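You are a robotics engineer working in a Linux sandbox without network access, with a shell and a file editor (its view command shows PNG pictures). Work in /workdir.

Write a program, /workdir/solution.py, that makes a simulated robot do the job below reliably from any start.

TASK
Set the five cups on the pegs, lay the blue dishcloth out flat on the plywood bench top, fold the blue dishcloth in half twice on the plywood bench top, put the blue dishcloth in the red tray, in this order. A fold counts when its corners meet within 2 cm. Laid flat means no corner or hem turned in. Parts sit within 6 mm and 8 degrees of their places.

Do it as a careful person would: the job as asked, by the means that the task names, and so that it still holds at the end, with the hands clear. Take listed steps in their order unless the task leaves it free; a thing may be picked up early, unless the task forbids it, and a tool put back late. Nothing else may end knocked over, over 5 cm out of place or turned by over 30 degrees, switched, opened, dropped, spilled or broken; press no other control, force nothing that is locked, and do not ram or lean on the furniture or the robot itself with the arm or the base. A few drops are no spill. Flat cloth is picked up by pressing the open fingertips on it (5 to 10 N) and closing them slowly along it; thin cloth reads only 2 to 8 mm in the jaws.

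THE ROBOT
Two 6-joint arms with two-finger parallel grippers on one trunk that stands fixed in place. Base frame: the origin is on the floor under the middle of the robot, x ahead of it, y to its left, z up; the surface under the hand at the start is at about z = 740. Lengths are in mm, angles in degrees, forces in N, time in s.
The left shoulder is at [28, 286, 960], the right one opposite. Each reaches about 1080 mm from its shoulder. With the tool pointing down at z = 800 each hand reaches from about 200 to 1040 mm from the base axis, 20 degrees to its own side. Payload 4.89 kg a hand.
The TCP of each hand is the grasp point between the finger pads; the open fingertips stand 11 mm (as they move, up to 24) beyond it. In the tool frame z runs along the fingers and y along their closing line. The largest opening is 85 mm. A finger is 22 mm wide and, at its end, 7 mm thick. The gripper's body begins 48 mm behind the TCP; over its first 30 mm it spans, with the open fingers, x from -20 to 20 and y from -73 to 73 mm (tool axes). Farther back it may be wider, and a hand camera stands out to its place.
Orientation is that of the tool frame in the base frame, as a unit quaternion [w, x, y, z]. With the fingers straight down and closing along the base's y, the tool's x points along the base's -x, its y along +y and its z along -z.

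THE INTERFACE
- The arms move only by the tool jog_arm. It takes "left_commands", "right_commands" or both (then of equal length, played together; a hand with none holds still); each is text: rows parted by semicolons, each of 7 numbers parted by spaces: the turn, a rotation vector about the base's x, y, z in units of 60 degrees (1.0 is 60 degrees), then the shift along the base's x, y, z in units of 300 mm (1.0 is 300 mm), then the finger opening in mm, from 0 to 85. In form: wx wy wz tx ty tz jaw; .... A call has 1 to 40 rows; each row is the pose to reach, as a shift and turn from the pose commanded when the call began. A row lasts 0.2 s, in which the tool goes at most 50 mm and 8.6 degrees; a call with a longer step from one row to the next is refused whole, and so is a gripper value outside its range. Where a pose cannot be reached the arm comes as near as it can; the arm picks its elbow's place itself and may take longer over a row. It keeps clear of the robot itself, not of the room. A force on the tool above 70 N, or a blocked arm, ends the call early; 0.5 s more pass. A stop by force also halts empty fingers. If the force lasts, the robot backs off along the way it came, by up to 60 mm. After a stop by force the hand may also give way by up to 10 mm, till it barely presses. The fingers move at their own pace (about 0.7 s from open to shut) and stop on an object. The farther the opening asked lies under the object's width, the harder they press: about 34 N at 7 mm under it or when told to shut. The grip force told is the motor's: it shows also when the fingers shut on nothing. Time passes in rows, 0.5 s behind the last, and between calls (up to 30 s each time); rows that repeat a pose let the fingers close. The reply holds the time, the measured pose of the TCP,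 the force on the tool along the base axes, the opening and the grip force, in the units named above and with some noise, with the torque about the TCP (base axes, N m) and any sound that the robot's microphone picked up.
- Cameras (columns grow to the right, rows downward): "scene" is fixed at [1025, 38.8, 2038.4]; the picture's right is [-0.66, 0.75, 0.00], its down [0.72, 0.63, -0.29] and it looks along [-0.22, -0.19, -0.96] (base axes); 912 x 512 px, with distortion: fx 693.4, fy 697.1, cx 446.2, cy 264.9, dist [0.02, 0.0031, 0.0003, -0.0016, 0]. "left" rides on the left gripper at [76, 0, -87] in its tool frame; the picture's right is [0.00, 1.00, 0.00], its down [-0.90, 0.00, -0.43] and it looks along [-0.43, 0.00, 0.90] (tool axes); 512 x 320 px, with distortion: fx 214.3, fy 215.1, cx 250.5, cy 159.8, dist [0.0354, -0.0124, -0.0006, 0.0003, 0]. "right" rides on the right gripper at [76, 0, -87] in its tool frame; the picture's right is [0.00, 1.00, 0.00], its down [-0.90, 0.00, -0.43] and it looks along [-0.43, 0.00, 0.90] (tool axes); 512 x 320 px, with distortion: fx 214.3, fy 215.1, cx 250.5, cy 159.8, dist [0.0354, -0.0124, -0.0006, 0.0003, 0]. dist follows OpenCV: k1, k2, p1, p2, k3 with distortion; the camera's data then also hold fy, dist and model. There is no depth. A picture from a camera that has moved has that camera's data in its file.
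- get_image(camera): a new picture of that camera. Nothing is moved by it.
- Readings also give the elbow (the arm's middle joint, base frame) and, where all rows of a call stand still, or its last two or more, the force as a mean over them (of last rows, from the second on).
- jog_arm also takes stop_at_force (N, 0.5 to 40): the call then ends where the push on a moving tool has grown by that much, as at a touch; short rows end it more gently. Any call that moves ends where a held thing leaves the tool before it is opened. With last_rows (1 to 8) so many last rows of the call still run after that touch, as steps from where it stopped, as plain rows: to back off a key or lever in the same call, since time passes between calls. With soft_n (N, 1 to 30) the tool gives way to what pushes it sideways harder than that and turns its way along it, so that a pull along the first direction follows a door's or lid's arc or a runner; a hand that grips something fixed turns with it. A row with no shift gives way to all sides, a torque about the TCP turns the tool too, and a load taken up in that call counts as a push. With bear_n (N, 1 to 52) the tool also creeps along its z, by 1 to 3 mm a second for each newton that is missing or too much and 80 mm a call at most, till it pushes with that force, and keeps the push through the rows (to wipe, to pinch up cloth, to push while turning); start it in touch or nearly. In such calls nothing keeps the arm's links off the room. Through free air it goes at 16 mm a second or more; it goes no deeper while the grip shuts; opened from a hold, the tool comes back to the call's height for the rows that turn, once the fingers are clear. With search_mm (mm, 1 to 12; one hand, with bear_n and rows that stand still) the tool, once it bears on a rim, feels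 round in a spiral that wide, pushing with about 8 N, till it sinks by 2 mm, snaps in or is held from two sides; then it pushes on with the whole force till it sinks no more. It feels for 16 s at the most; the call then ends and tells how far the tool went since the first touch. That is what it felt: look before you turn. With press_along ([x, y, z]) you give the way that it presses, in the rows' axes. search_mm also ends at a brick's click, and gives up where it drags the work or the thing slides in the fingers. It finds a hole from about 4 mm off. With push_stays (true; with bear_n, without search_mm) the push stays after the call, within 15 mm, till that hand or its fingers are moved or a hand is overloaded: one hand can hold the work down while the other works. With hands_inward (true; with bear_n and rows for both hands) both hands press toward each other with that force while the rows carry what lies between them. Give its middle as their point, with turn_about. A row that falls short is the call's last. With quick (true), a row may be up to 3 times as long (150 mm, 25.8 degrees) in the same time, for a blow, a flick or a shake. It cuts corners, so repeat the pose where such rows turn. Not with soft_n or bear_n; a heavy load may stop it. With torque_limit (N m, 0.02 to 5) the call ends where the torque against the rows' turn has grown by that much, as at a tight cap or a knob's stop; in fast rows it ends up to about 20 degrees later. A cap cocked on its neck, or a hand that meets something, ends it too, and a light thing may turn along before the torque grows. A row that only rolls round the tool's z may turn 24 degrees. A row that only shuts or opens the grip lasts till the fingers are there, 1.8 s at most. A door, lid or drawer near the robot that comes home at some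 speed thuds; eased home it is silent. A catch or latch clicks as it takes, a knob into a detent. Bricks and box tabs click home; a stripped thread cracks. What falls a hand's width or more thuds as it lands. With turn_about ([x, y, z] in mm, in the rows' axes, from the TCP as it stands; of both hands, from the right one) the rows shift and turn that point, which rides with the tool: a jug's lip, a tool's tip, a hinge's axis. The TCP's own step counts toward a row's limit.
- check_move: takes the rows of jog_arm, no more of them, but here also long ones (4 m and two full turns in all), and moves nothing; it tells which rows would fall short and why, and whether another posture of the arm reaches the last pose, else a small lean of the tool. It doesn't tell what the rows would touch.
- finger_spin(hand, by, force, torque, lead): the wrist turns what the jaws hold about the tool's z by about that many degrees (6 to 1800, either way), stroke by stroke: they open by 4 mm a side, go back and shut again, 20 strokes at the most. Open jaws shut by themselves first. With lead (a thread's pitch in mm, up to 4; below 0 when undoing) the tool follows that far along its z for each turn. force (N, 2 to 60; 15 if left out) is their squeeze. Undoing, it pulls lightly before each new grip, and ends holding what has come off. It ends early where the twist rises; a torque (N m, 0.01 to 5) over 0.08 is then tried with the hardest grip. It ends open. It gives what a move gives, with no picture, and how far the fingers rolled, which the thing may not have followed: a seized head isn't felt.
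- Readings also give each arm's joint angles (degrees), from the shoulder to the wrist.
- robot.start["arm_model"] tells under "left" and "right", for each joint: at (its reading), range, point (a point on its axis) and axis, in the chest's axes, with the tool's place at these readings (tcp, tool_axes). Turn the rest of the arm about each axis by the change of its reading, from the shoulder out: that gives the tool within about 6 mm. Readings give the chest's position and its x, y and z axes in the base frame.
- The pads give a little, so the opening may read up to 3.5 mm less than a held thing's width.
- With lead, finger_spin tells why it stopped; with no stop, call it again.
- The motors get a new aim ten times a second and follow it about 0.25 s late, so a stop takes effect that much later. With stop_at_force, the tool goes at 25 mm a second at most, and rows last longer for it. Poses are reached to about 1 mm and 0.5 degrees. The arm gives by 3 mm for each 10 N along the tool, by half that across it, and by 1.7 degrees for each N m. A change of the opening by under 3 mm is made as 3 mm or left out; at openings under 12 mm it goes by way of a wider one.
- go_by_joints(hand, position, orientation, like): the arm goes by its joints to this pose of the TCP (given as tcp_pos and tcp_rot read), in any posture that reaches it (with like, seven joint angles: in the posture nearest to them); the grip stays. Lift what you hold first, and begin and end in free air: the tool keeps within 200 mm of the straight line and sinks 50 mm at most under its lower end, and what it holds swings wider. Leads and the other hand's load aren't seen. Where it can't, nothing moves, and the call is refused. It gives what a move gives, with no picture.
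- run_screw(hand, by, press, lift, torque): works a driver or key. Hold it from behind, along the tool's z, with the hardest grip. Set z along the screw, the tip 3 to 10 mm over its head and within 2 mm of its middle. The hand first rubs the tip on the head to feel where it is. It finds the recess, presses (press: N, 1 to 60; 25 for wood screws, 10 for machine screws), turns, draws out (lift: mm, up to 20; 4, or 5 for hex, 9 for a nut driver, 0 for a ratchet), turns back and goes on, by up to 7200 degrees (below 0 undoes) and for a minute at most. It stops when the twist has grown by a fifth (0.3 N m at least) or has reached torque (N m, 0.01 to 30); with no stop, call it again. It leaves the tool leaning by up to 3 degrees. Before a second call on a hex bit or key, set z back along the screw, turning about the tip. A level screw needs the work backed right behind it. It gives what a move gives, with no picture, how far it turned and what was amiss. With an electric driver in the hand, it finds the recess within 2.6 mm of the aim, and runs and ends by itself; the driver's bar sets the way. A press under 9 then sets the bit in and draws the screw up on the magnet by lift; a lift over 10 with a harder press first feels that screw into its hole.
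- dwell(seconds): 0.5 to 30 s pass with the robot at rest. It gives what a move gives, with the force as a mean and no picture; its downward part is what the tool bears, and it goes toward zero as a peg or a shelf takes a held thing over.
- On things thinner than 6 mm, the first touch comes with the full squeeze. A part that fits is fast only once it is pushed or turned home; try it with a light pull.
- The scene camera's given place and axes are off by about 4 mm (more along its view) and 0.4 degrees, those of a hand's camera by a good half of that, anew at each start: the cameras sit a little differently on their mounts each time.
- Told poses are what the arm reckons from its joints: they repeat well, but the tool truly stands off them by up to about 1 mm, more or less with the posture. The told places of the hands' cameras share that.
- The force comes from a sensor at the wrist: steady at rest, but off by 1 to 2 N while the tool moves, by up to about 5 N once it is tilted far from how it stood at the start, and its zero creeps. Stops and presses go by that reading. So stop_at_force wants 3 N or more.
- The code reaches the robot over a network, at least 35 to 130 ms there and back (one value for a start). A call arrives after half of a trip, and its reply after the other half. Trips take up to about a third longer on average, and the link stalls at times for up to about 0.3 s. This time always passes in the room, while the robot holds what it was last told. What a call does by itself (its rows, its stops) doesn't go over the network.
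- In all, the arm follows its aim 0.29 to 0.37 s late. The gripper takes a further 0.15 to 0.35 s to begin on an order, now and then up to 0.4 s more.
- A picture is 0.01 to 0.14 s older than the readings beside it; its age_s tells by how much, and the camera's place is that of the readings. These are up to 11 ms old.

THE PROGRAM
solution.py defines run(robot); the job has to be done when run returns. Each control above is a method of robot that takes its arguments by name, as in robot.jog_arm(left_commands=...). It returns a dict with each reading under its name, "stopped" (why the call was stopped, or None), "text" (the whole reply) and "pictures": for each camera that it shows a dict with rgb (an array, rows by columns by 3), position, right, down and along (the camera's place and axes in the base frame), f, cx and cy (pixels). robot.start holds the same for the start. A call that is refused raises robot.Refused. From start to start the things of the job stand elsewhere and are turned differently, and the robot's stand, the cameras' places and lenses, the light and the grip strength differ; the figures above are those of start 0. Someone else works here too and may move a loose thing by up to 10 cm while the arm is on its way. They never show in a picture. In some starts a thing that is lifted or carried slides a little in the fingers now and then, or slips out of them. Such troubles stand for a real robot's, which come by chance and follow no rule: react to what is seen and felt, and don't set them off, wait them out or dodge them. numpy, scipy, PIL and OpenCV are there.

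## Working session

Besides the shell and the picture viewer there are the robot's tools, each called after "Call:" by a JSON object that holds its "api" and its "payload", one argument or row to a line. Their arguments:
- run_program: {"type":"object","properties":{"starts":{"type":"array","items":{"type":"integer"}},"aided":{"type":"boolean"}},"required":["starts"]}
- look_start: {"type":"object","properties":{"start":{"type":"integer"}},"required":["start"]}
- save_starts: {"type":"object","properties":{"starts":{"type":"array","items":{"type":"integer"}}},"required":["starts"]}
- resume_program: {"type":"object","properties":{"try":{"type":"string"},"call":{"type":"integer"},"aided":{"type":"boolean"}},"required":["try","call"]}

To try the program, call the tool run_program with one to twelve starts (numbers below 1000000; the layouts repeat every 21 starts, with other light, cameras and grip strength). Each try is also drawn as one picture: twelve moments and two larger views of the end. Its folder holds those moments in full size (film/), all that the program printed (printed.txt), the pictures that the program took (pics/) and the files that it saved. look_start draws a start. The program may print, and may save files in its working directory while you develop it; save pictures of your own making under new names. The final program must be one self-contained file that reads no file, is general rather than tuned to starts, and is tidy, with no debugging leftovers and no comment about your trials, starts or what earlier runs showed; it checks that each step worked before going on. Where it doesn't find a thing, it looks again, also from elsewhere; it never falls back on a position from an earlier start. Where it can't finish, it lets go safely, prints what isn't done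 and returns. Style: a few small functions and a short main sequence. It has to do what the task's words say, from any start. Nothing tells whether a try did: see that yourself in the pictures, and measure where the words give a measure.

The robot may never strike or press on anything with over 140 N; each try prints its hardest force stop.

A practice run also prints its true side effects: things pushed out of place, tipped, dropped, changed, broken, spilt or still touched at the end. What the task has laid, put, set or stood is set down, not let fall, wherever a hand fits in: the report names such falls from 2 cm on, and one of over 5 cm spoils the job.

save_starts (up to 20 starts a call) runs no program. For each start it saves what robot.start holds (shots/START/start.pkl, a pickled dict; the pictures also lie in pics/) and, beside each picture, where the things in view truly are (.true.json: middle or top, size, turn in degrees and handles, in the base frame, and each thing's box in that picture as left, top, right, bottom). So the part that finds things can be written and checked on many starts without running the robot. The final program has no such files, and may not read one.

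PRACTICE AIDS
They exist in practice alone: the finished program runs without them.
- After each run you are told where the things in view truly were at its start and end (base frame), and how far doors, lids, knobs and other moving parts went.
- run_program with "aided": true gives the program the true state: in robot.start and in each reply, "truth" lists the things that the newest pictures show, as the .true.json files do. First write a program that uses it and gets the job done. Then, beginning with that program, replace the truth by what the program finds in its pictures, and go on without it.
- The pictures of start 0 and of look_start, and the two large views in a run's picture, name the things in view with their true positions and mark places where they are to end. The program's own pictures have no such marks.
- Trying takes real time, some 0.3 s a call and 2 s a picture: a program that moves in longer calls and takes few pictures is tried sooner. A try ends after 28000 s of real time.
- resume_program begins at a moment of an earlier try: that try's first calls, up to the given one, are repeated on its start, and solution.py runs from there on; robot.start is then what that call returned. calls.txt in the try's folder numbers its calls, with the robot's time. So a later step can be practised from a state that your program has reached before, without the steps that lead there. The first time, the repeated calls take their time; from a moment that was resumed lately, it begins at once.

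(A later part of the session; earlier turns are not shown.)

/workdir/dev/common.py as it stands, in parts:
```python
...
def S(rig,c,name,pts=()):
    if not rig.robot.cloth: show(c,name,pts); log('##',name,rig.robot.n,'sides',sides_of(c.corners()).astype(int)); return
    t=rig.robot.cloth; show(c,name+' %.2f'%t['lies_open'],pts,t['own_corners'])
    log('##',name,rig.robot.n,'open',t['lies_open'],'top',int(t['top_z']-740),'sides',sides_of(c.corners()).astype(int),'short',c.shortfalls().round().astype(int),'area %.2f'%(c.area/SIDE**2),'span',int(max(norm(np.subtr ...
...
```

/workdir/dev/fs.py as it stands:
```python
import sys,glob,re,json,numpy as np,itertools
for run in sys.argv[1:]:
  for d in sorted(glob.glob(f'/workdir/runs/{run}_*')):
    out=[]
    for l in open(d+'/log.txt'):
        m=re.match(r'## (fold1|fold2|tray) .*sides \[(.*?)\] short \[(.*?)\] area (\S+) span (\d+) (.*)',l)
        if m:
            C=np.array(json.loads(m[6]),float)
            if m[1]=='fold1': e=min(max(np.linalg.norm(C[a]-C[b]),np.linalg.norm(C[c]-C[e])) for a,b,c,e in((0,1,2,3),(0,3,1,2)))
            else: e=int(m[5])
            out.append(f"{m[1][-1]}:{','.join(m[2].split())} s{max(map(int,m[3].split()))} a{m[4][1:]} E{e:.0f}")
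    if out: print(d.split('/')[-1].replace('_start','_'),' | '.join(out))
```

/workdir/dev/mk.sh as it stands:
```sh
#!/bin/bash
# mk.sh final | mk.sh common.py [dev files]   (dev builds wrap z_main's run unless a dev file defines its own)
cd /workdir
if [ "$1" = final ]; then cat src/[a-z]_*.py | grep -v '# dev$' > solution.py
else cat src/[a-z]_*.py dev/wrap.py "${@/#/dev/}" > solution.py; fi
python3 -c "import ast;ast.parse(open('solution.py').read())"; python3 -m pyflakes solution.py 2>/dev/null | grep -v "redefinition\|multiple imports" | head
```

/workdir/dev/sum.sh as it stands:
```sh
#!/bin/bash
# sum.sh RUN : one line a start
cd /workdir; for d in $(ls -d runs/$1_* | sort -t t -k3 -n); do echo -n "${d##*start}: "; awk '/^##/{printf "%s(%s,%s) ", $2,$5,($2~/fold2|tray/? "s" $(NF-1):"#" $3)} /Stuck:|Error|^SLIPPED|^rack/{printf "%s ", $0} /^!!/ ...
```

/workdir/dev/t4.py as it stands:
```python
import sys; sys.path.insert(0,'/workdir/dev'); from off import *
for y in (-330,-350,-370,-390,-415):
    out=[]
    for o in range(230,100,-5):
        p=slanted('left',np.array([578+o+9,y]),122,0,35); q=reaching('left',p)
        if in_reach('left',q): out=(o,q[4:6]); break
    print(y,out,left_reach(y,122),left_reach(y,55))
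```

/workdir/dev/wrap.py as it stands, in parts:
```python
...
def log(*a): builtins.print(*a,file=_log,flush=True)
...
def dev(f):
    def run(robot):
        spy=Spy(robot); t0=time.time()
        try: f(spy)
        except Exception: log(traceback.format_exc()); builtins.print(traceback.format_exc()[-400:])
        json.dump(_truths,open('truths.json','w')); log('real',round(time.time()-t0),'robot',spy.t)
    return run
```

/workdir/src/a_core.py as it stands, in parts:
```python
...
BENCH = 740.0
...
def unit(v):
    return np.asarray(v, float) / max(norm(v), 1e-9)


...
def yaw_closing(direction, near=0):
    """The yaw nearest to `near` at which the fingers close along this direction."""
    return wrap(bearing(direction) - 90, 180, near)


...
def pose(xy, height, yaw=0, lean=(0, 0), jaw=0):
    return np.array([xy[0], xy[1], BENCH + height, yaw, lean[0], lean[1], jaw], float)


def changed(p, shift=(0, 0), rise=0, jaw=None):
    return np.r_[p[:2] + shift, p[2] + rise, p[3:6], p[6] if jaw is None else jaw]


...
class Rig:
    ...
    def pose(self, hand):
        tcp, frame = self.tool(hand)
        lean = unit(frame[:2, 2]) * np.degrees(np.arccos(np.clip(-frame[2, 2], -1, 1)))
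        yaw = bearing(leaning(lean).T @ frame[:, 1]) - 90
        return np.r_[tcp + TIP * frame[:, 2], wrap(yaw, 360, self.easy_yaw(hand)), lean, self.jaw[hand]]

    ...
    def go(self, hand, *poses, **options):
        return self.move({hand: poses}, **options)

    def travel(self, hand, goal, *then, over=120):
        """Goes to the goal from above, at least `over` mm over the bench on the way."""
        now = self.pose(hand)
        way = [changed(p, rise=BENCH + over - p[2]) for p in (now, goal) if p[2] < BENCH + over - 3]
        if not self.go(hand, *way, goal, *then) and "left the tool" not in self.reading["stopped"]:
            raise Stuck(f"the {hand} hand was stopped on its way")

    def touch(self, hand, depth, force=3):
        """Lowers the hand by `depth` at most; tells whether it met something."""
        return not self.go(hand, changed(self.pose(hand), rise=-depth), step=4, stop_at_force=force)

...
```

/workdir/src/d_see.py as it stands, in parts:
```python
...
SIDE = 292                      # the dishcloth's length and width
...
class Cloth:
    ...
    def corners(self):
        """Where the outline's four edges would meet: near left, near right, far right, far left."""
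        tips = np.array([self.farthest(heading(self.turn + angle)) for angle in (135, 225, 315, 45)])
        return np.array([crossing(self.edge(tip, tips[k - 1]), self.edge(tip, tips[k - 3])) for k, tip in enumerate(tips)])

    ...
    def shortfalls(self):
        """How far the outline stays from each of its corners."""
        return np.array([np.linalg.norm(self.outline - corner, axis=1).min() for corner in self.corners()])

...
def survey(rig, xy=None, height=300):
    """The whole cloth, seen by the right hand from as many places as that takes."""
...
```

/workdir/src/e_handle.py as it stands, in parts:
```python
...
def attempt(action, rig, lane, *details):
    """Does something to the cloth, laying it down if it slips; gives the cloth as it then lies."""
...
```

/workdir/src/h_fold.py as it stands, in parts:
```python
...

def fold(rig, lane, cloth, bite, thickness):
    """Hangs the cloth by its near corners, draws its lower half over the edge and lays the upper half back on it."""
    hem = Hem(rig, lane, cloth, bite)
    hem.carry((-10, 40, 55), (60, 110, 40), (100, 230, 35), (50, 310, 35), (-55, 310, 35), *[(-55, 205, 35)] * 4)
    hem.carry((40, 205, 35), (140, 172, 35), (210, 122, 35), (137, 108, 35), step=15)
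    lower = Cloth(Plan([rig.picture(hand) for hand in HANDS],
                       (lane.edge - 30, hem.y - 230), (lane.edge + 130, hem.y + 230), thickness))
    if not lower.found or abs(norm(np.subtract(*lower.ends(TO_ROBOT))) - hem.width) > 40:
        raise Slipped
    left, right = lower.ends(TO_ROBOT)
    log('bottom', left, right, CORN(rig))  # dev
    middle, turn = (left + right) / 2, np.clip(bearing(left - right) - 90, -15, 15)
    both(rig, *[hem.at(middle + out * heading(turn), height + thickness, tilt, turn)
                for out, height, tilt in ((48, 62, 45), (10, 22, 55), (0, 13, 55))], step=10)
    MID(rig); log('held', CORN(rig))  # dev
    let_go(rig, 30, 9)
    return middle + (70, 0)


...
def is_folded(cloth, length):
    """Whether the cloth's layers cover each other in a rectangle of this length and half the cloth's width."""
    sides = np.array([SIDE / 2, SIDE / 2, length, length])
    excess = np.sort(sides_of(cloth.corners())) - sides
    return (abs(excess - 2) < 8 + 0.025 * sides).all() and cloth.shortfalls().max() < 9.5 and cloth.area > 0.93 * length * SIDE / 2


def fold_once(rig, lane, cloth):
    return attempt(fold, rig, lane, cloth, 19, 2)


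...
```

```bash
cd /workdir && python3 - <<'E'
def sub(f,a,b):
    s=open(f).read(); assert s.count(a)==1,(f,a,s.count(a)); open(f,'w').write(s.replace(a,b))
F='src/h_fold.py'
sub(F,'def fold(rig, lane, cloth, bite, thickness):','def fold(rig, lane, cloth, bite, thickness, spare=0):')
sub(F,'''    middle, turn = (left + right) / 2''','''    right = right + (spare, 0)
    middle, turn = (left + right) / 2''')
sub(F,'attempt(fold, rig, lane, cloth, 19, 2)','attempt(fold, rig, lane, cloth, 19, 2, 4)')
sub(F,'cloth.shortfalls().max() < 9.5','cloth.shortfalls().max() < 8.5')
E
cat > dev/m6.py <<'E'
def pat(rig,xy,yaw,jaw,force):
    rig.travel("right", pose(xy, 32, yaw, jaw=jaw), over=60)
    rig.touch("right", 50, force); log('pat',round(rig.pose('right')[2]-BENCH,1),rig.reading['right_wrist_force'])
    rig.go("right", changed(rig.pose("right"), rise=45), step=15)
_f1,_f2,_st=fold_once,fold_again,stow
def fold_once(rig,lane,cloth):
    c=_f1(rig,lane,cloth)
    if not is_folded(c,SIDE): return c
    S(rig,c,'pre1'); a,b,cc,d=c.corners(); u=unit(d-cc); v=unit(b-cc)
    if int(rig.robot.start['pictures']['scene']['cx']*10)%2:
        log('crease')
        for k in (45,146,247): pat(rig,cc+k*u+9*v,yaw_closing(u),62,10)
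    for q in (a,b): pat(rig,q+14*unit(c.middle-q),yaw_closing(u),0,5)
    return survey(rig,c.middle)
def corner(rig,c,name):
    if not is_folded(c,SIDE/2): return c
    S(rig,c,name); q=c.corners()[1]; pat(rig,q+16*unit(c.middle-q),45,0,6)
    return survey(rig,c.middle)
def fold_again(rig,lane,c): return corner(rig,_f2(rig,lane,c),'pre2')
def stow(rig,lane,c): return corner(rig,_st(rig,lane,c),'pre3')
run=dev(run)
E
dev/mk.sh common.py m6.py; python3 dev/t4.py | head -1
```

```text
-330 (230, array([ 30.4, -30.4])) 835 835
```

Call:
{"api": "run_program", "payload": {
  "starts": [77,80,83,74,72,70,63,64,65,66,68,81],
  "aided": true
}}

```text
start 77: the program ran to its end; ended at 702 s after 315 calls; force stops 0; side effects: none; picture: runs/051_start77/film.png
truly, at the start (base frame, mm): cup drainer middle [723.0, -100.0, 761.0], turned -92.0 degrees; green dosing cup middle [780.0, 202.0, 760.0], turned -180.0 degrees; green dosing cup middle [640.0, -15.0, 760.0], turned 157.0 degrees; green dosing cup middle [636.0, -117.0, 760.0], turned 170.0 degrees; green dosing cup middle [638.0, -197.0, 760.0], turned -165.0 degrees; green dosing cup middle [663.0, -283.0, 760.0], turned -143.0 degrees; blue dishcloth middle [929.0, -296.0, 758.0], its own corners [[879.0, -240.0, 741.0], [873.0, -371.0, 742.0], [950.0, -396.0, 741.0], [980.0, -167.0, 741.0]], 34% lying open; plywood bench top top [888.0, -287.0, 740.0], turned -90.0 degrees; cloth tray top [896.0, -45.0, 744.0], turned -90.0 degrees; white squeeze bottle middle [748.0, 140.0, 778.0], turned -82.0 degrees; purple tip cap middle [663.0, 237.0, 748.0], turned 180.0 degrees; yellow t-shirt middle [744.0, -735.0, 764.0], its own corners (two of the hem, then the upper outer ends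) [[737.0, -705.0, 741.0], [725.0, -727.0, 741.0], [767.0, -784.0, 741.0], [663.0, -719.0, 747.0]], the middle of its top edge [805.0, -734.0, 750.0], 23% lying open; pink nozzle middle [728.0, 227.0, 757.0], turned 180.0 degrees; black tip cap middle [663.0, 292.0, 748.0], turned 180.0 degrees; purple squeeze bottle middle [838.0, 140.0, 778.0], turned -101.0 degrees; white nozzle middle [728.0, 289.0, 757.0], turned 180.0 degrees
truly, at the end (base frame, mm): cup drainer middle [726.0, -98.0, 761.0], turned -93.0 degrees; green dosing cup middle [734.0, 13.0, 772.0], turned 76.0 degrees; green dosing cup middle [731.0, -45.0, 772.0], turned -142.0 degrees; green dosing cup middle [728.0, -98.0, 772.0], turned -71.0 degrees; green dosing cup middle [725.0, -153.0, 772.0], turned -53.0 degrees; green dosing cup middle [722.0, -209.0, 772.0], turned -142.0 degrees; blue dishcloth middle [894.0, -44.0, 748.0], its own corners [[823.0, -111.0, 755.0], [820.0, -111.0, 753.0], [817.0, -113.0, 750.0], [818.0, -107.0, 747.0]], 27% lying open; plywood bench top top [888.0, -287.0, 740.0], turned -90.0 degrees; cloth tray top [896.0, -45.0, 744.0], turned -90.0 degrees; purple tip cap middle [663.0, 237.0, 748.0], turned 180.0 degrees; black tip cap middle [663.0, 292.0, 748.0], turned 180.0 degrees; white tip cap middle [663.0, 347.0, 748.0], turned 180.0 degrees; pink nozzle middle [728.0, 227.0, 757.0], turned 180.0 degrees; white nozzle middle [728.0, 289.0, 757.0], turned 180.0 degrees; white squeeze bottle middle [748.0, 140.0, 778.0], turned -82.0 degrees; black nozzle middle [728.0, 351.0, 757.0], turned 180.0 degrees
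Done.

start 80: the program ran to its end; ended at 1030 s after 490 calls; force stops 0; side effects: none; picture: runs/051_start80/film.png
truly, at the start (base frame, mm): cup drainer middle [712.0, -234.0, 761.0], turned -90.0 degrees; green dosing cup middle [666.0, 8.0, 760.0], turned 71.0 degrees; green dosing cup middle [619.0, -62.0, 760.0], turned 118.0 degrees; green dosing cup middle [762.0, -542.0, 760.0], turned -24.0 degrees; green dosing cup middle [630.0, -166.0, 760.0], turned 103.0 degrees; green dosing cup middle [739.0, -434.0, 760.0], turned 111.0 degrees; blue dishcloth middle [836.0, -450.0, 760.0], its own corners [[831.0, -387.0, 741.0], [745.0, -480.0, 762.0], [777.0, -519.0, 750.0], [950.0, -395.0, 741.0]], 29% lying open; plywood bench top top [888.0, -436.0, 740.0], turned -90.0 degrees; cloth tray top [896.0, -195.0, 744.0], turned -90.0 degrees; purple tip cap middle [663.0, 87.0, 748.0], turned -180.0 degrees; black tip cap middle [663.0, 142.0, 748.0], turned -180.0 degrees; white squeeze bottle middle [748.0, -10.0, 778.0], turned -82.0 degrees; pink nozzle middle [728.0, 77.0, 757.0], turned -180.0 degrees; white tip cap middle [663.0, 197.0, 748.0], turned -180.0 degrees; white nozzle middle [728.0, 139.0, 757.0], turned 180.0 degrees; black nozzle middle [728.0, 201.0, 757.0], turned 180.0 degrees
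truly, at the end (base frame, mm): cup drainer middle [719.0, -234.0, 761.0], turned -90.0 degrees; green dosing cup middle [720.0, -344.0, 772.0], turned 74.0 degrees; green dosing cup middle [722.0, -124.0, 772.0], turned 118.0 degrees; green dosing cup middle [720.0, -291.0, 772.0], turned 15.0 degrees; green dosing cup middle [721.0, -181.0, 772.0], turned 173.0 degrees; green dosing cup middle [721.0, -236.0, 772.0], turned -136.0 degrees; blue dishcloth middle [891.0, -202.0, 749.0], its own corners [[828.0, -272.0, 753.0], [819.0, -276.0, 751.0], [820.0, -279.0, 746.0], [818.0, -262.0, 746.0]], 25% lying open; plywood bench top top [888.0, -436.0, 740.0], turned -90.0 degrees; cloth tray top [896.0, -195.0, 744.0], turned -90.0 degrees; pink tip cap middle [663.0, 252.0, 748.0], turned -180.0 degrees; white tip cap middle [663.0, 197.0, 748.0], turned -180.0 degrees; black tip cap middle [663.0, 142.0, 748.0], turned -180.0 degrees; purple tip cap middle [663.0, 87.0, 748.0], turned -180.0 degrees; black nozzle middle [728.0, 201.0, 757.0], turned 180.0 degrees; purple nozzle middle [728.0, 263.0, 757.0], turned -180.0 degrees; white nozzle middle [728.0, 139.0, 757.0], turned 180.0 degrees
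Done.

start 83: the program ran to its end; ended at 671 s after 305 calls; force stops 0; side effects: none; picture: runs/051_start83/film.png
truly, at the start (base frame, mm): cup drainer middle [729.0, -109.0, 761.0], turned -91.0 degrees; green dosing cup middle [626.0, -26.0, 760.0], turned -170.0 degrees; green dosing cup middle [647.0, 110.0, 760.0], turned 170.0 degrees; green dosing cup middle [615.0, -119.0, 760.0], turned -144.0 degrees; green dosing cup middle [640.0, -249.0, 760.0], turned -169.0 degrees; green dosing cup middle [734.0, -445.0, 760.0], turned 4.0 degrees; blue dishcloth middle [879.0, -410.0, 760.0], its own corners [[834.0, -335.0, 741.0], [841.0, -465.0, 749.0], [849.0, -478.0, 759.0], [973.0, -397.0, 741.0]], 26% lying open; plywood bench top top [888.0, -336.0, 740.0], turned -90.0 degrees; cloth tray top [896.0, -95.0, 744.0], turned -90.0 degrees; white squeeze bottle middle [748.0, 90.0, 778.0], turned -82.0 degrees; purple tip cap middle [663.0, 187.0, 748.0], turned -180.0 degrees; pink nozzle middle [728.0, 177.0, 757.0], turned -180.0 degrees; black tip cap middle [663.0, 242.0, 748.0], turned -180.0 degrees; purple squeeze bottle middle [838.0, 90.0, 778.0], turned -101.0 degrees; white nozzle middle [728.0, 239.0, 757.0], turned 180.0 degrees; white tip cap middle [663.0, 297.0, 748.0], turned -180.0 degrees
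truly, at the end (base frame, mm): cup drainer middle [729.0, -109.0, 761.0], turned -91.0 degrees; green dosing cup middle [732.0, -55.0, 772.0], turned -119.0 degrees; green dosing cup middle [733.0, 0.0, 772.0], turned 169.0 degrees; green dosing cup middle [730.0, -110.0, 772.0], turned -115.0 degrees; green dosing cup middle [729.0, -165.0, 772.0], turned -139.0 degrees; green dosing cup middle [727.0, -220.0, 772.0], turned 24.0 degrees; blue dishcloth middle [891.0, -103.0, 750.0], its own corners [[834.0, -176.0, 752.0], [813.0, -159.0, 745.0], [818.0, -179.0, 745.0], [827.0, -181.0, 752.0]], 27% lying open; plywood bench top top [888.0, -336.0, 740.0], turned -90.0 degrees; cloth tray top [896.0, -95.0, 744.0], turned -90.0 degrees; black tip cap middle [663.0, 242.0, 748.0], turned -180.0 degrees; purple tip cap middle [663.0, 187.0, 748.0], turned -180.0 degrees; white nozzle middle [728.0, 239.0, 757.0], turned 180.0 degrees; pink nozzle middle [728.0, 177.0, 757.0], turned -180.0 degrees; white squeeze bottle middle [748.0, 90.0, 778.0], turned -82.0 degrees; yellow t-shirt middle [744.0, -785.0, 764.0], its own corners (two of the hem, then the upper outer ends) [[737.0, -755.0, 741.0], [725.0, -777.0, 741.0], [768.0, -834.0, 741.0], [664.0, -768.0, 747.0]], the middle of its top edge [805.0, -784.0, 750.0], 23% lying open; purple squeeze bottle middle [838.0, 90.0, 778.0], turned -101.0 degrees
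Done.

start 74: the program ran to its end; ended at 632 s after 300 calls; force stops 0; side effects: none; picture: runs/051_start74/film.png
truly, at the start (base frame, mm): cup drainer middle [723.0, -130.0, 761.0], turned -90.0 degrees; green dosing cup middle [637.0, -48.0, 760.0], turned 104.0 degrees; green dosing cup middle [650.0, -347.0, 760.0], turned 88.0 degrees; green dosing cup middle [669.0, 100.0, 760.0], turned -167.0 degrees; green dosing cup middle [646.0, -171.0, 760.0], turned 178.0 degrees; green dosing cup middle [730.0, -373.0, 760.0], turned 113.0 degrees; blue dishcloth middle [908.0, -381.0, 761.0], its own corners [[873.0, -304.0, 741.0], [841.0, -420.0, 761.0], [870.0, -431.0, 767.0], [1010.0, -369.0, 741.0]], 24% lying open; plywood bench top top [888.0, -337.0, 740.0], turned -90.0 degrees; cloth tray top [896.0, -95.0, 744.0], turned -90.0 degrees; purple tip cap middle [663.0, 187.0, 748.0], turned 180.0 degrees; white squeeze bottle middle [748.0, 90.0, 778.0], turned -82.0 degrees; black tip cap middle [663.0, 242.0, 748.0], turned 180.0 degrees; pink nozzle middle [728.0, 177.0, 757.0], turned 180.0 degrees; white nozzle middle [728.0, 239.0, 757.0], turned 180.0 degrees; white tip cap middle [663.0, 297.0, 748.0], turned 180.0 degrees; purple squeeze bottle middle [838.0, 90.0, 778.0], turned -101.0 degrees
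truly, at the end (base frame, mm): cup drainer middle [723.0, -130.0, 761.0], turned -90.0 degrees; green dosing cup middle [722.0, -74.0, 772.0], turned 173.0 degrees; green dosing cup middle [722.0, -185.0, 772.0], turned 89.0 degrees; green dosing cup middle [722.0, -20.0, 772.0], turned -118.0 degrees; green dosing cup middle [722.0, -128.0, 772.0], turned -104.0 degrees; green dosing cup middle [721.0, -240.0, 772.0], turned 113.0 degrees; blue dishcloth middle [892.0, -94.0, 748.0], its own corners [[816.0, -159.0, 746.0], [816.0, -158.0, 745.0], [819.0, -159.0, 753.0], [816.0, -158.0, 751.0]], 26% lying open; plywood bench top top [888.0, -337.0, 740.0], turned -90.0 degrees; cloth tray top [896.0, -95.0, 744.0], turned -90.0 degrees; black tip cap middle [663.0, 242.0, 748.0], turned 180.0 degrees; purple tip cap middle [663.0, 187.0, 748.0], turned 180.0 degrees; white tip cap middle [663.0, 297.0, 748.0], turned 180.0 degrees; pink tip cap middle [663.0, 352.0, 748.0], turned 180.0 degrees; white nozzle middle [728.0, 239.0, 757.0], turned 180.0 degrees; pink nozzle middle [728.0, 177.0, 757.0], turned 180.0 degrees; black nozzle middle [728.0, 301.0, 757.0], turned 180.0 degrees
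Done.

start 72: the program ran to its end; ended at 1428 s after 652 calls; force stops 0; side effects: none; picture: runs/051_start72/film.png
truly, at the start (base frame, mm): cup drainer middle [724.0, -110.0, 761.0], turned -84.0 degrees; green dosing cup middle [672.0, 99.0, 760.0], turned 24.0 degrees; green dosing cup middle [628.0, -147.0, 760.0], turned -166.0 degrees; green dosing cup middle [623.0, -215.0, 760.0], turned 166.0 degrees; green dosing cup middle [705.0, -452.0, 760.0], turned -85.0 degrees; green dosing cup middle [658.0, -326.0, 760.0], turned -159.0 degrees; blue dishcloth middle [904.0, -316.0, 759.0], its own corners [[858.0, -259.0, 741.0], [827.0, -387.0, 750.0], [909.0, -411.0, 741.0], [985.0, -247.0, 741.0]], 32% lying open; plywood bench top top [888.0, -336.0, 740.0], turned -90.0 degrees; cloth tray top [896.0, -95.0, 744.0], turned -90.0 degrees; white squeeze bottle middle [748.0, 90.0, 778.0], turned -82.0 degrees; purple tip cap middle [663.0, 187.0, 748.0], turned -180.0 degrees; pink nozzle middle [728.0, 177.0, 757.0], turned -180.0 degrees; black tip cap middle [663.0, 242.0, 748.0], turned -180.0 degrees; white nozzle middle [728.0, 239.0, 757.0], turned 180.0 degrees; purple squeeze bottle middle [838.0, 90.0, 778.0], turned -101.0 degrees; white tip cap middle [663.0, 297.0, 748.0], turned -180.0 degrees
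truly, at the end (base frame, mm): cup drainer middle [724.0, -110.0, 761.0], turned -84.0 degrees; green dosing cup middle [711.0, 0.0, 772.0], turned 154.0 degrees; green dosing cup middle [718.0, -54.0, 772.0], turned -116.0 degrees; green dosing cup middle [723.0, -109.0, 772.0], turned 166.0 degrees; green dosing cup middle [737.0, -219.0, 772.0], turned -85.0 degrees; green dosing cup middle [730.0, -165.0, 772.0], turned -159.0 degrees; blue dishcloth middle [896.0, -89.0, 749.0], its own corners [[821.0, -157.0, 755.0], [820.0, -157.0, 754.0], [820.0, -154.0, 747.0], [820.0, -147.0, 745.0]], 26% lying open; plywood bench top top [888.0, -336.0, 740.0], turned -90.0 degrees; cloth tray top [896.0, -95.0, 744.0], turned -90.0 degrees; black tip cap middle [663.0, 242.0, 748.0], turned -180.0 degrees; purple tip cap middle [663.0, 187.0, 748.0], turned -180.0 degrees; white tip cap middle [663.0, 297.0, 748.0], turned -180.0 degrees; pink tip cap middle [663.0, 352.0, 748.0], turned -180.0 degrees; white nozzle middle [728.0, 239.0, 757.0], turned 180.0 degrees; pink nozzle middle [728.0, 177.0, 757.0], turned -180.0 degrees; black nozzle middle [728.0, 301.0, 757.0], turned 180.0 degrees
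Done.

start 70: the program ran to its end; ended at 1117 s after 541 calls; force stops 0; side effects: none; picture: runs/051_start70/film.png
truly, at the start (base frame, mm): cup drainer middle [722.0, -207.0, 761.0], turned -85.0 degrees; green dosing cup middle [667.0, -17.0, 760.0], turned 26.0 degrees; green dosing cup middle [627.0, -103.0, 760.0], turned 141.0 degrees; green dosing cup middle [629.0, -192.0, 760.0], turned -34.0 degrees; green dosing cup middle [729.0, -397.0, 760.0], turned 175.0 degrees; green dosing cup middle [617.0, -378.0, 760.0], turned 130.0 degrees; blue dishcloth middle [851.0, -465.0, 760.0], its own corners [[811.0, -388.0, 741.0], [801.0, -515.0, 752.0], [816.0, -528.0, 756.0], [949.0, -445.0, 741.0]], 28% lying open; plywood bench top top [888.0, -436.0, 740.0], turned -90.0 degrees; cloth tray top [896.0, -195.0, 744.0], turned -90.0 degrees; purple tip cap middle [663.0, 87.0, 748.0], turned -180.0 degrees; black tip cap middle [663.0, 142.0, 748.0], turned -180.0 degrees; white squeeze bottle middle [748.0, -10.0, 778.0], turned -82.0 degrees; pink nozzle middle [728.0, 77.0, 757.0], turned -180.0 degrees; white tip cap middle [663.0, 197.0, 748.0], turned -180.0 degrees; white nozzle middle [728.0, 139.0, 757.0], turned 180.0 degrees; black nozzle middle [728.0, 201.0, 757.0], turned 180.0 degrees
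truly, at the end (base frame, mm): cup drainer middle [722.0, -208.0, 761.0], turned -85.0 degrees; green dosing cup middle [713.0, -99.0, 772.0], turned 55.0 degrees; green dosing cup middle [717.0, -153.0, 772.0], turned 145.0 degrees; green dosing cup middle [723.0, -210.0, 772.0], turned 36.0 degrees; green dosing cup middle [732.0, -320.0, 772.0], turned -39.0 degrees; green dosing cup middle [727.0, -263.0, 772.0], turned 130.0 degrees; blue dishcloth middle [902.0, -206.0, 748.0], its own corners [[830.0, -273.0, 752.0], [827.0, -272.0, 750.0], [830.0, -277.0, 747.0], [831.0, -276.0, 745.0]], 26% lying open; plywood bench top top [888.0, -436.0, 740.0], turned -90.0 degrees; cloth tray top [906.0, -209.0, 744.0], turned -89.0 degrees; pink tip cap middle [663.0, 252.0, 748.0], turned -180.0 degrees; white tip cap middle [663.0, 197.0, 748.0], turned -180.0 degrees; black tip cap middle [663.0, 142.0, 748.0], turned -180.0 degrees; purple tip cap middle [663.0, 87.0, 748.0], turned -180.0 degrees; black nozzle middle [728.0, 201.0, 757.0], turned 180.0 degrees; purple nozzle middle [728.0, 263.0, 757.0], turned -180.0 degrees; white nozzle middle [728.0, 139.0, 757.0], turned 180.0 degrees
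Done.

start 63: the program ran to its end; ended at 724 s after 349 calls; force stops 0; side effects: none; picture: runs/051_start63/film.png
truly, at the start (base frame, mm): cup drainer middle [729.0, -135.0, 761.0], turned -89.0 degrees; green dosing cup middle [644.0, 54.0, 760.0], turned 39.0 degrees; green dosing cup middle [629.0, -21.0, 760.0], turned 103.0 degrees; green dosing cup middle [772.0, -428.0, 760.0], turned -113.0 degrees; green dosing cup middle [648.0, -202.0, 760.0], turned -86.0 degrees; green dosing cup middle [651.0, -364.0, 760.0], turned 156.0 degrees; blue dishcloth middle [942.0, -350.0, 757.0], its own corners [[910.0, -305.0, 741.0], [880.0, -431.0, 754.0], [956.0, -463.0, 741.0], [1032.0, -296.0, 741.0]], 32% lying open; plywood bench top top [888.0, -336.0, 740.0], turned -90.0 degrees; cloth tray top [896.0, -95.0, 744.0], turned -90.0 degrees; purple tip cap middle [663.0, 187.0, 748.0], turned -180.0 degrees; white squeeze bottle middle [748.0, 90.0, 778.0], turned -82.0 degrees; black tip cap middle [663.0, 242.0, 748.0], turned -180.0 degrees; pink nozzle middle [728.0, 177.0, 757.0], turned -180.0 degrees; white nozzle middle [728.0, 239.0, 757.0], turned 180.0 degrees; white tip cap middle [663.0, 297.0, 748.0], turned -180.0 degrees; black nozzle middle [728.0, 301.0, 757.0], turned 180.0 degrees
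truly, at the end (base frame, mm): cup drainer middle [729.0, -135.0, 761.0], turned -89.0 degrees; green dosing cup middle [726.0, -25.0, 772.0], turned 39.0 degrees; green dosing cup middle [731.0, -245.0, 772.0], turned 97.0 degrees; green dosing cup middle [729.0, -191.0, 772.0], turned -112.0 degrees; green dosing cup middle [727.0, -79.0, 772.0], turned -6.0 degrees; green dosing cup middle [729.0, -135.0, 772.0], turned 156.0 degrees; blue dishcloth middle [894.0, -102.0, 748.0], its own corners [[830.0, -180.0, 747.0], [823.0, -170.0, 746.0], [822.0, -172.0, 752.0], [825.0, -170.0, 753.0]], 27% lying open; plywood bench top top [888.0, -336.0, 740.0], turned -90.0 degrees; cloth tray top [896.0, -95.0, 744.0], turned -90.0 degrees; black tip cap middle [663.0, 242.0, 748.0], turned -180.0 degrees; purple tip cap middle [663.0, 187.0, 748.0], turned -180.0 degrees; white tip cap middle [663.0, 297.0, 748.0], turned -180.0 degrees; pink tip cap middle [663.0, 352.0, 748.0], turned -180.0 degrees; white nozzle middle [728.0, 239.0, 757.0], turned 180.0 degrees; pink nozzle middle [728.0, 177.0, 757.0], turned -180.0 degrees; black nozzle middle [728.0, 301.0, 757.0], turned 180.0 degrees
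Done.

start 64: the program ran to its end; ended at 719 s after 343 calls; force stops 0; side effects: none; picture: runs/051_start64/film.png
truly, at the start (base frame, mm): cup drainer middle [732.0, -141.0, 761.0], turned -91.0 degrees; green dosing cup middle [632.0, -237.0, 760.0], turned 62.0 degrees; green dosing cup middle [636.0, 16.0, 760.0], turned -167.0 degrees; green dosing cup middle [619.0, -165.0, 760.0], turned -178.0 degrees; green dosing cup middle [692.0, -405.0, 760.0], turned -137.0 degrees; green dosing cup middle [652.0, -94.0, 760.0], turned 81.0 degrees; blue dishcloth middle [908.0, -356.0, 760.0], its own corners [[879.0, -285.0, 741.0], [855.0, -410.0, 754.0], [875.0, -400.0, 772.0], [1010.0, -342.0, 741.0]], 24% lying open; plywood bench top top [888.0, -336.0, 740.0], turned -90.0 degrees; cloth tray top [896.0, -95.0, 744.0], turned -90.0 degrees; white squeeze bottle middle [748.0, 90.0, 778.0], turned -82.0 degrees; purple tip cap middle [663.0, 187.0, 748.0], turned -180.0 degrees; pink nozzle middle [728.0, 177.0, 757.0], turned -180.0 degrees; black tip cap middle [663.0, 242.0, 748.0], turned -180.0 degrees; white nozzle middle [728.0, 239.0, 757.0], turned 180.0 degrees; white tip cap middle [663.0, 297.0, 748.0], turned -180.0 degrees; purple squeeze bottle middle [838.0, 90.0, 778.0], turned -101.0 degrees
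truly, at the end (base frame, mm): cup drainer middle [732.0, -141.0, 761.0], turned -91.0 degrees; green dosing cup middle [731.0, -194.0, 772.0], turned 111.0 degrees; green dosing cup middle [734.0, -29.0, 772.0], turned -116.0 degrees; green dosing cup middle [731.0, -141.0, 772.0], turned -177.0 degrees; green dosing cup middle [730.0, -251.0, 772.0], turned -137.0 degrees; green dosing cup middle [732.0, -84.0, 772.0], turned 152.0 degrees; blue dishcloth middle [893.0, -98.0, 748.0], its own corners [[825.0, -168.0, 756.0], [821.0, -167.0, 754.0], [819.0, -166.0, 750.0], [821.0, -164.0, 745.0]], 26% lying open; plywood bench top top [888.0, -336.0, 740.0], turned -90.0 degrees; cloth tray top [896.0, -95.0, 744.0], turned -90.0 degrees; black tip cap middle [663.0, 242.0, 748.0], turned -180.0 degrees; purple tip cap middle [663.0, 187.0, 748.0], turned -180.0 degrees; pink nozzle middle [728.0, 177.0, 757.0], turned -180.0 degrees; white squeeze bottle middle [748.0, 90.0, 778.0], turned -82.0 degrees; yellow t-shirt middle [744.0, -785.0, 764.0], its own corners (two of the hem, then the upper outer ends) [[737.0, -755.0, 741.0], [725.0, -777.0, 741.0], [768.0, -834.0, 741.0], [664.0, -768.0, 747.0]], the middle of its top edge [805.0, -784.0, 750.0], 23% lying open; purple squeeze bottle middle [838.0, 90.0, 778.0], turned -101.0 degrees; bottle caddy middle [860.0, 270.0, 756.0], turned -90.0 degrees
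Done.

start 65: the program ran to its end; ended at 1991 s after 954 calls; force stops 0; side effects: none; picture: runs/051_start65/film.png
truly, at the start (base frame, mm): cup drainer middle [714.0, -146.0, 761.0], turned -88.0 degrees; green dosing cup middle [676.0, 117.0, 760.0], turned 152.0 degrees; green dosing cup middle [634.0, -15.0, 760.0], turned 141.0 degrees; green dosing cup middle [642.0, -132.0, 760.0], turned 175.0 degrees; green dosing cup middle [637.0, -238.0, 760.0], turned -93.0 degrees; green dosing cup middle [705.0, -387.0, 760.0], turned -1.0 degrees; blue dishcloth middle [950.0, -340.0, 756.0], its own corners [[910.0, -286.0, 741.0], [892.0, -412.0, 763.0], [962.0, -446.0, 741.0], [1015.0, -217.0, 741.0]], 34% lying open; plywood bench top top [888.0, -336.0, 740.0], turned -90.0 degrees; cloth tray top [896.0, -95.0, 744.0], turned -90.0 degrees; white squeeze bottle middle [748.0, 90.0, 778.0], turned -82.0 degrees; purple tip cap middle [663.0, 187.0, 748.0], turned -180.0 degrees; pink nozzle middle [728.0, 177.0, 757.0], turned -180.0 degrees; black tip cap middle [663.0, 242.0, 748.0], turned -180.0 degrees; white nozzle middle [728.0, 239.0, 757.0], turned 180.0 degrees; purple squeeze bottle middle [838.0, 90.0, 778.0], turned -101.0 degrees; white tip cap middle [663.0, 297.0, 748.0], turned -180.0 degrees
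truly, at the end (base frame, mm): cup drainer middle [715.0, -146.0, 761.0], turned -88.0 degrees; green dosing cup middle [712.0, -37.0, 772.0], turned -163.0 degrees; green dosing cup middle [714.0, -92.0, 772.0], turned -137.0 degrees; green dosing cup middle [715.0, -148.0, 772.0], turned -96.0 degrees; green dosing cup middle [717.0, -202.0, 772.0], turned -22.0 degrees; green dosing cup middle [721.0, -254.0, 772.0], turned 1.0 degrees; blue dishcloth middle [896.0, -95.0, 748.0], its own corners [[822.0, -165.0, 751.0], [823.0, -162.0, 748.0], [826.0, -166.0, 746.0], [826.0, -161.0, 753.0]], 27% lying open; plywood bench top top [888.0, -336.0, 740.0], turned -90.0 degrees; cloth tray top [896.0, -95.0, 744.0], turned -90.0 degrees; black tip cap middle [663.0, 242.0, 748.0], turned -180.0 degrees; purple tip cap middle [663.0, 187.0, 748.0], turned -180.0 degrees; white tip cap middle [663.0, 297.0, 748.0], turned -180.0 degrees; pink tip cap middle [663.0, 352.0, 748.0], turned -180.0 degrees; white nozzle middle [728.0, 239.0, 757.0], turned 180.0 degrees; pink nozzle middle [728.0, 177.0, 757.0], turned -180.0 degrees; black nozzle middle [728.0, 301.0, 757.0], turned 180.0 degrees
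Done.

start 66: the program ran to its end; ended at 831 s after 393 calls; force stops 0; side effects: none; picture: runs/051_start66/film.png
truly, at the start (base frame, mm): cup drainer middle [716.0, -174.0, 761.0], turned -89.0 degrees; green dosing cup middle [618.0, -107.0, 760.0], turned -83.0 degrees; green dosing cup middle [643.0, -15.0, 760.0], turned -84.0 degrees; green dosing cup middle [643.0, -192.0, 760.0], turned 169.0 degrees; green dosing cup middle [690.0, -500.0, 760.0], turned -122.0 degrees; green dosing cup middle [615.0, -288.0, 760.0], turned -71.0 degrees; blue dishcloth middle [902.0, -394.0, 757.0], its own corners [[843.0, -327.0, 741.0], [847.0, -463.0, 755.0], [915.0, -522.0, 741.0], [990.0, -342.0, 741.0]], 32% lying open; plywood bench top top [888.0, -386.0, 740.0], turned -90.0 degrees; cloth tray top [896.0, -145.0, 744.0], turned -90.0 degrees; purple tip cap middle [663.0, 137.0, 748.0], turned -180.0 degrees; white squeeze bottle middle [748.0, 40.0, 778.0], turned -82.0 degrees; pink nozzle middle [728.0, 127.0, 757.0], turned -180.0 degrees; black tip cap middle [663.0, 192.0, 748.0], turned -180.0 degrees; white nozzle middle [728.0, 189.0, 757.0], turned 180.0 degrees; white tip cap middle [663.0, 247.0, 748.0], turned -180.0 degrees; black nozzle middle [728.0, 251.0, 757.0], turned 180.0 degrees
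truly, at the end (base frame, mm): cup drainer middle [716.0, -174.0, 761.0], turned -89.0 degrees; green dosing cup middle [716.0, -119.0, 772.0], turned 38.0 degrees; green dosing cup middle [715.0, -63.0, 772.0], turned 55.0 degrees; green dosing cup middle [718.0, -174.0, 772.0], turned -110.0 degrees; green dosing cup middle [720.0, -284.0, 772.0], turned -122.0 degrees; green dosing cup middle [719.0, -229.0, 772.0], turned -32.0 degrees; blue dishcloth middle [891.0, -152.0, 748.0], its own corners [[825.0, -224.0, 753.0], [822.0, -223.0, 745.0], [822.0, -225.0, 747.0], [821.0, -222.0, 752.0]], 26% lying open; plywood bench top top [888.0, -386.0, 740.0], turned -90.0 degrees; cloth tray top [896.0, -145.0, 744.0], turned -90.0 degrees; white tip cap middle [663.0, 247.0, 748.0], turned -180.0 degrees; black tip cap middle [663.0, 192.0, 748.0], turned -180.0 degrees; pink tip cap middle [663.0, 302.0, 748.0], turned -180.0 degrees; purple tip cap middle [663.0, 137.0, 748.0], turned -180.0 degrees; black nozzle middle [728.0, 251.0, 757.0], turned 180.0 degrees; white nozzle middle [728.0, 189.0, 757.0], turned 180.0 degrees; purple nozzle middle [728.0, 313.0, 757.0], turned -180.0 degrees
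Done.

start 68: the program ran to its end; ended at 947 s after 419 calls; force stops 0; side effects: none; picture: runs/051_start68/film.png
truly, at the start (base frame, mm): cup drainer middle [716.0, -350.0, 761.0], turned 94.0 degrees; green dosing cup middle [731.0, -52.0, 760.0], turned -77.0 degrees; green dosing cup middle [718.0, 22.0, 760.0], turned -125.0 degrees; green dosing cup middle [627.0, -28.0, 760.0], turned 130.0 degrees; green dosing cup middle [651.0, -103.0, 760.0], turned -119.0 degrees; green dosing cup middle [630.0, -339.0, 760.0], turned 140.0 degrees; blue dishcloth middle [878.0, -332.0, 761.0], its own corners [[833.0, -263.0, 741.0], [816.0, -376.0, 762.0], [839.0, -397.0, 763.0], [975.0, -305.0, 741.0]], 26% lying open; plywood bench top top [888.0, -336.0, 740.0], turned -90.0 degrees; cloth tray top [896.0, -95.0, 744.0], turned -90.0 degrees; white squeeze bottle middle [748.0, 90.0, 778.0], turned -82.0 degrees; purple tip cap middle [663.0, 187.0, 748.0], turned -180.0 degrees; pink nozzle middle [728.0, 177.0, 757.0], turned -180.0 degrees; black tip cap middle [663.0, 242.0, 748.0], turned -180.0 degrees; white nozzle middle [728.0, 239.0, 757.0], turned 180.0 degrees; white tip cap middle [663.0, 297.0, 748.0], turned -180.0 degrees; purple squeeze bottle middle [838.0, 90.0, 778.0], turned -101.0 degrees
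truly, at the end (base frame, mm): cup drainer middle [722.0, -352.0, 761.0], turned 95.0 degrees; green dosing cup middle [725.0, -354.0, 772.0], turned -8.0 degrees; green dosing cup middle [715.0, -245.0, 772.0], turned 36.0 degrees; green dosing cup middle [720.0, -296.0, 772.0], turned 132.0 degrees; green dosing cup middle [730.0, -406.0, 772.0], turned -118.0 degrees; green dosing cup middle [733.0, -464.0, 772.0], turned -150.0 degrees; blue dishcloth middle [891.0, -106.0, 748.0], its own corners [[824.0, -178.0, 754.0], [818.0, -171.0, 745.0], [821.0, -174.0, 746.0], [820.0, -177.0, 749.0]], 25% lying open; plywood bench top top [888.0, -336.0, 740.0], turned -90.0 degrees; cloth tray top [896.0, -95.0, 744.0], turned -90.0 degrees; black tip cap middle [663.0, 242.0, 748.0], turned -180.0 degrees; purple tip cap middle [663.0, 187.0, 748.0], turned -180.0 degrees; white tip cap middle [663.0, 297.0, 748.0], turned -180.0 degrees; pink tip cap middle [663.0, 352.0, 748.0], turned -180.0 degrees; white nozzle middle [728.0, 239.0, 757.0], turned 180.0 degrees; pink nozzle middle [728.0, 177.0, 757.0], turned -180.0 degrees; black nozzle middle [728.0, 301.0, 757.0], turned 180.0 degrees
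Done.

start 81: the program ran to its end; ended at 830 s after 390 calls; force stops 0; side effects: none; picture: runs/051_start81/film.png
truly, at the start (base frame, mm): cup drainer middle [719.0, -158.0, 761.0], turned -88.0 degrees; green dosing cup middle [681.0, 90.0, 760.0], turned -134.0 degrees; green dosing cup middle [633.0, -26.0, 760.0], turned -165.0 degrees; green dosing cup middle [629.0, -154.0, 760.0], turned -154.0 degrees; green dosing cup middle [713.0, -448.0, 760.0], turned 1.0 degrees; green dosing cup middle [601.0, -356.0, 760.0], turned -149.0 degrees; blue dishcloth middle [838.0, -317.0, 756.0], its own corners [[829.0, -259.0, 741.0], [732.0, -362.0, 745.0], [817.0, -450.0, 741.0], [963.0, -310.0, 742.0]], 38% lying open; plywood bench top top [888.0, -337.0, 740.0], turned -90.0 degrees; cloth tray top [896.0, -95.0, 744.0], turned -90.0 degrees; white squeeze bottle middle [748.0, 90.0, 778.0], turned -82.0 degrees; purple tip cap middle [663.0, 187.0, 748.0], turned 180.0 degrees; pink nozzle middle [728.0, 177.0, 757.0], turned 180.0 degrees; purple squeeze bottle middle [838.0, 90.0, 778.0], turned -101.0 degrees; black tip cap middle [663.0, 242.0, 748.0], turned 180.0 degrees; white nozzle middle [728.0, 239.0, 757.0], turned 180.0 degrees; white tip cap middle [663.0, 297.0, 748.0], turned 180.0 degrees
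truly, at the end (base frame, mm): cup drainer middle [716.0, -156.0, 761.0], turned -87.0 degrees; green dosing cup middle [709.0, -44.0, 772.0], turned -73.0 degrees; green dosing cup middle [711.0, -100.0, 772.0], turned -86.0 degrees; green dosing cup middle [713.0, -154.0, 772.0], turned -84.0 degrees; green dosing cup middle [719.0, -266.0, 772.0], turned 1.0 degrees; green dosing cup middle [715.0, -212.0, 772.0], turned -149.0 degrees; blue dishcloth middle [894.0, -96.0, 749.0], its own corners [[830.0, -172.0, 745.0], [824.0, -171.0, 750.0], [820.0, -167.0, 753.0], [823.0, -152.0, 757.0]], 26% lying open; plywood bench top top [888.0, -337.0, 740.0], turned -90.0 degrees; cloth tray top [896.0, -95.0, 744.0], turned -90.0 degrees; black tip cap middle [663.0, 242.0, 748.0], turned 180.0 degrees; purple tip cap middle [663.0, 187.0, 748.0], turned 180.0 degrees; white tip cap middle [663.0, 297.0, 748.0], turned 180.0 degrees; pink tip cap middle [663.0, 352.0, 748.0], turned 180.0 degrees; white nozzle middle [728.0, 239.0, 757.0], turned 180.0 degrees; pink nozzle middle [728.0, 177.0, 757.0], turned 180.0 degrees; black nozzle middle [728.0, 301.0, 757.0], turned 180.0 degrees
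Done.
```

```bash
cd /workdir && dev/sum.sh 051; python3 dev/fs.py 051; grep -c crease runs/051_*/log.txt | tr '\n' ' '
```

```text
63: near(0.32,#101) near(0.54,#129) near(0.52,#143) face(0.79,#171) brush(1.0,#212) flat(1.0,#228) pre1(0.52,#255) fold1(0.52,#265) swung(0.5,#277) pre2(0.27,#302) fold2(0.27,s15) pre3(0.27,#335) tray(0.27,s12) t=723
64: near(0.27,#100) left(0.5,#128) left(0.75,#156) brush(0.98,#200) flat(0.99,#216) pre1(0.51,#243) fold1(0.51,#253) swung(0.51,#265) pre2(0.26,#290) fold2(0.27,s10) pre3(0.26,#329) tray(0.26,s12) t=719
65: near(0.41,#94) left(0.49,#122) left(0.81,#150) SLIPPED draw_over_edge 158 0.0 2.9 near(0.34,#180) near(0.53,#208) left(0.71,#244) left(0.84,#272) brush(0.92,#300) left(0.92,#318) brush(0.92,#338) face(0.91,#356) face(0.92,#397) left(0.9,#430) left(0.84,#458) face(0.88,#478) brush(0.98,#511) face(0.97,#527) left(0.92,#588) left(0.83,#624) left(0.81,#646) brush(0.97,#682) flat(0.98,#698) SLIPPED fold 764 21.6 84.8 fold1(0.98,#771) brush(0.98,#771) flat(0.98,#787) pre1(0.49,#858) fold1(0.5,#868) swung(0.51,#880) pre2(0.26,#907) fold2(0.26,s11) pre3(0.27,#940) tray(0.27,s8) t=1991
66: near(0.37,#90) near(0.55,#126) left(0.78,#162) face(0.8,#182) face(0.95,#223) brush(1.0,#256) flat(1.0,#272) pre1(0.51,#299) fold1(0.51,#309) swung(0.52,#321) pre2(0.27,#346) fold2(0.27,s8) pre3(0.26,#379) tray(0.26,s8) t=831
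68: rack [ 723.  -352.2   94.4] [  0.  211.4] near(0.27,#110) near(0.32,#138) near(0.43,#167) left(0.7,#203) face(0.88,#223) brush(1.0,#264) flat(0.99,#280) pre1(0.51,#307) fold1(0.51,#317) swung(0.51,#329) pre2(0.26,#354) fold2(0.26,s12) pre3(0.25,#393) tray(0.25,s12) rack [ 722.6 -139.8   95. ] [   0.3 -212.4] t=946
70: rack [ 723.  -210.7   94.8] [ 0. 24.] near(0.29,#105) near(0.52,#133) left(0.68,#169) left(0.88,#215) brush(1.0,#251) flat(1.0,#269) pre1(0.52,#294) fold1(0.51,#304) face(0.62,#320) brush(0.98,#353) left(0.98,#369) [moved red tray [896.0, -195.0, 752.0] [906.0, -209.0, 752.0] seen at 3] brush(0.99,#391) flat(1.0,#407) pre1(0.51,#434) fold1(0.51,#444) swung(0.52,#456) pre2(0.27,#481) fold2(0.27,s12) pre3(0.26,#514) tray(0.26,s7) rack [ 722.5 -186.9   94.9] [  0.5 -23.8] t=1117
72: near(0.33,#88) near(0.34,#116) near(0.31,#173) near(0.6,#201) left(0.78,#229) face(0.87,#257) face(0.96,#298) brush(0.98,#331) left(0.98,#347) SLIPPED draw_over_edge 355 0.0 2.8 brush(0.93,#373) face(0.95,#389) brush(0.97,#422) face(0.99,#438) brush(0.98,#471) left(0.98,#487) brush(1.0,#515) flat(1.0,#531) pre1(0.51,#558) fold1(0.51,#568) swung(0.52,#580) pre2(0.26,#605) fold2(0.26,s13) pre3(0.26,#638) tray(0.26,s14) t=1427
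74: near(0.26,#102) face(0.76,#130) brush(0.98,#163) flat(0.98,#179) pre1(0.51,#206) fold1(0.51,#216) swung(0.5,#228) pre2(0.26,#253) fold2(0.26,s7) pre3(0.26,#286) tray(0.26,s8) t=631
77: near(0.35,#94) left(0.56,#124) left(0.77,#144) brush(0.97,#172) flat(0.99,#188) pre1(0.51,#215) fold1(0.51,#225) swung(0.52,#237) pre2(0.26,#262) fold2(0.26,s10) pre3(0.27,#301) tray(0.27,s10) t=702
80: rack [ 718.9 -233.6   89.6] [ 0. 59.] near(0.37,#128) near(0.5,#156) near(0.63,#184) left(0.72,#244) left(0.77,#290) brush(0.97,#336) flat(0.98,#352) pre1(0.52,#379) fold1(0.52,#389) swung(0.52,#401) pre2(0.26,#426) fold2(0.26,s17) pre3(0.25,#465) tray(0.25,s17) rack [ 717.8 -174.1   89.7] [  1.1 -59.6] t=1029
81: near(0.34,#98) near(0.53,#126) face(0.9,#154) brush(1.0,#203) left(1.0,#219) brush(0.99,#241) flat(1.0,#259) pre1(0.51,#286) fold1(0.52,#296) swung(0.5,#310) [moved yellow t-shirt [744.0, -785.0, 764.0] [756.0, -783.0, 764.0] see] pre2(0.26,#337) fold2(0.26,s22) pre3(0.26,#376) tray(0.26,s24) t=829
83: near(0.27,#86) near(0.49,#114) left(0.61,#142) brush(0.99,#162) flat(0.99,#178) pre1(0.51,#205) fold1(0.51,#215) swung(0.51,#227) pre2(0.27,#252) fold2(0.27,s22) pre3(0.26,#291) tray(0.27,s27) t=671
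051_63 1:291,143,295,142 s4 a.51 E7 | 2:150,154,145,147 s3 a.27 E15 | y:151,147,145,151 s4 a.27 E12
051_64 1:298,145,298,146 s4 a.52 E10 | 2:151,153,150,148 s3 a.27 E10 | y:153,151,153,151 s3 a.28 E12
051_65 1:290,291,285,291 s5 a.00 E291 | 1:292,139,296,149 s5 a.49 E27 | 2:147,153,148,149 s3 a.27 E11 | y:147,154,151,150 s3 a.27 E8
051_66 1:295,146,295,143 s3 a.52 E7 | 2:150,149,150,146 s4 a.27 E8 | y:149,148,152,152 s4 a.27 E8
051_68 1:295,147,293,146 s4 a.51 E10 | 2:151,144,147,154 s5 a.27 E12 | y:151,150,151,150 s2 a.27 E12
051_70 1:289,142,303,149 s9 a.50 E62 | 1:292,147,300,145 s4 a.52 E7 | 2:152,156,147,146 s5 a.27 E12 | y:155,152,148,149 s3 a.28 E7
051_72 1:294,144,297,142 s4 a.52 E8 | 2:148,149,150,154 s5 a.27 E13 | y:156,149,148,156 s4 a.28 E14
051_74 1:293,140,293,144 s5 a.51 E5 | 2:149,149,148,142 s6 a.26 E7 | y:152,145,147,147 s5 a.26 E8
051_77 1:293,145,296,146 s3 a.52 E9 | 2:150,146,147,149 s3 a.26 E10 | y:153,150,149,149 s2 a.27 E10
051_80 1:295,146,296,143 s2 a.52 E18 | 2:152,149,145,145 s4 a.26 E17 | y:150,151,149,147 s5 a.27 E17
051_81 1:291,145,299,146 s2 a.53 E16 | 2:149,157,152,141 s8 a.27 E22 | y:153,156,150,149 s5 a.28 E24
051_83 1:291,151,293,144 s7 a.51 E16 | 2:154,148,141,144 s8 a.26 E22 | y:145,155,152,146 s7 a.27 E27
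runs/051_start63/log.txt:0 runs/051_start64/log.txt:0 runs/051_start65/log.txt:0 runs/051_start66/log.txt:0 runs/051_start68/log.txt:0 runs/051_start70/log.txt:0 runs/051_start72/log.txt:0 runs/051_start74/log.txt:0 runs/051_start77/log.txt:0 runs/051_start80/log.txt:0 runs/051_start81/log.txt:0 runs/051_start83/log.txt:0 
```

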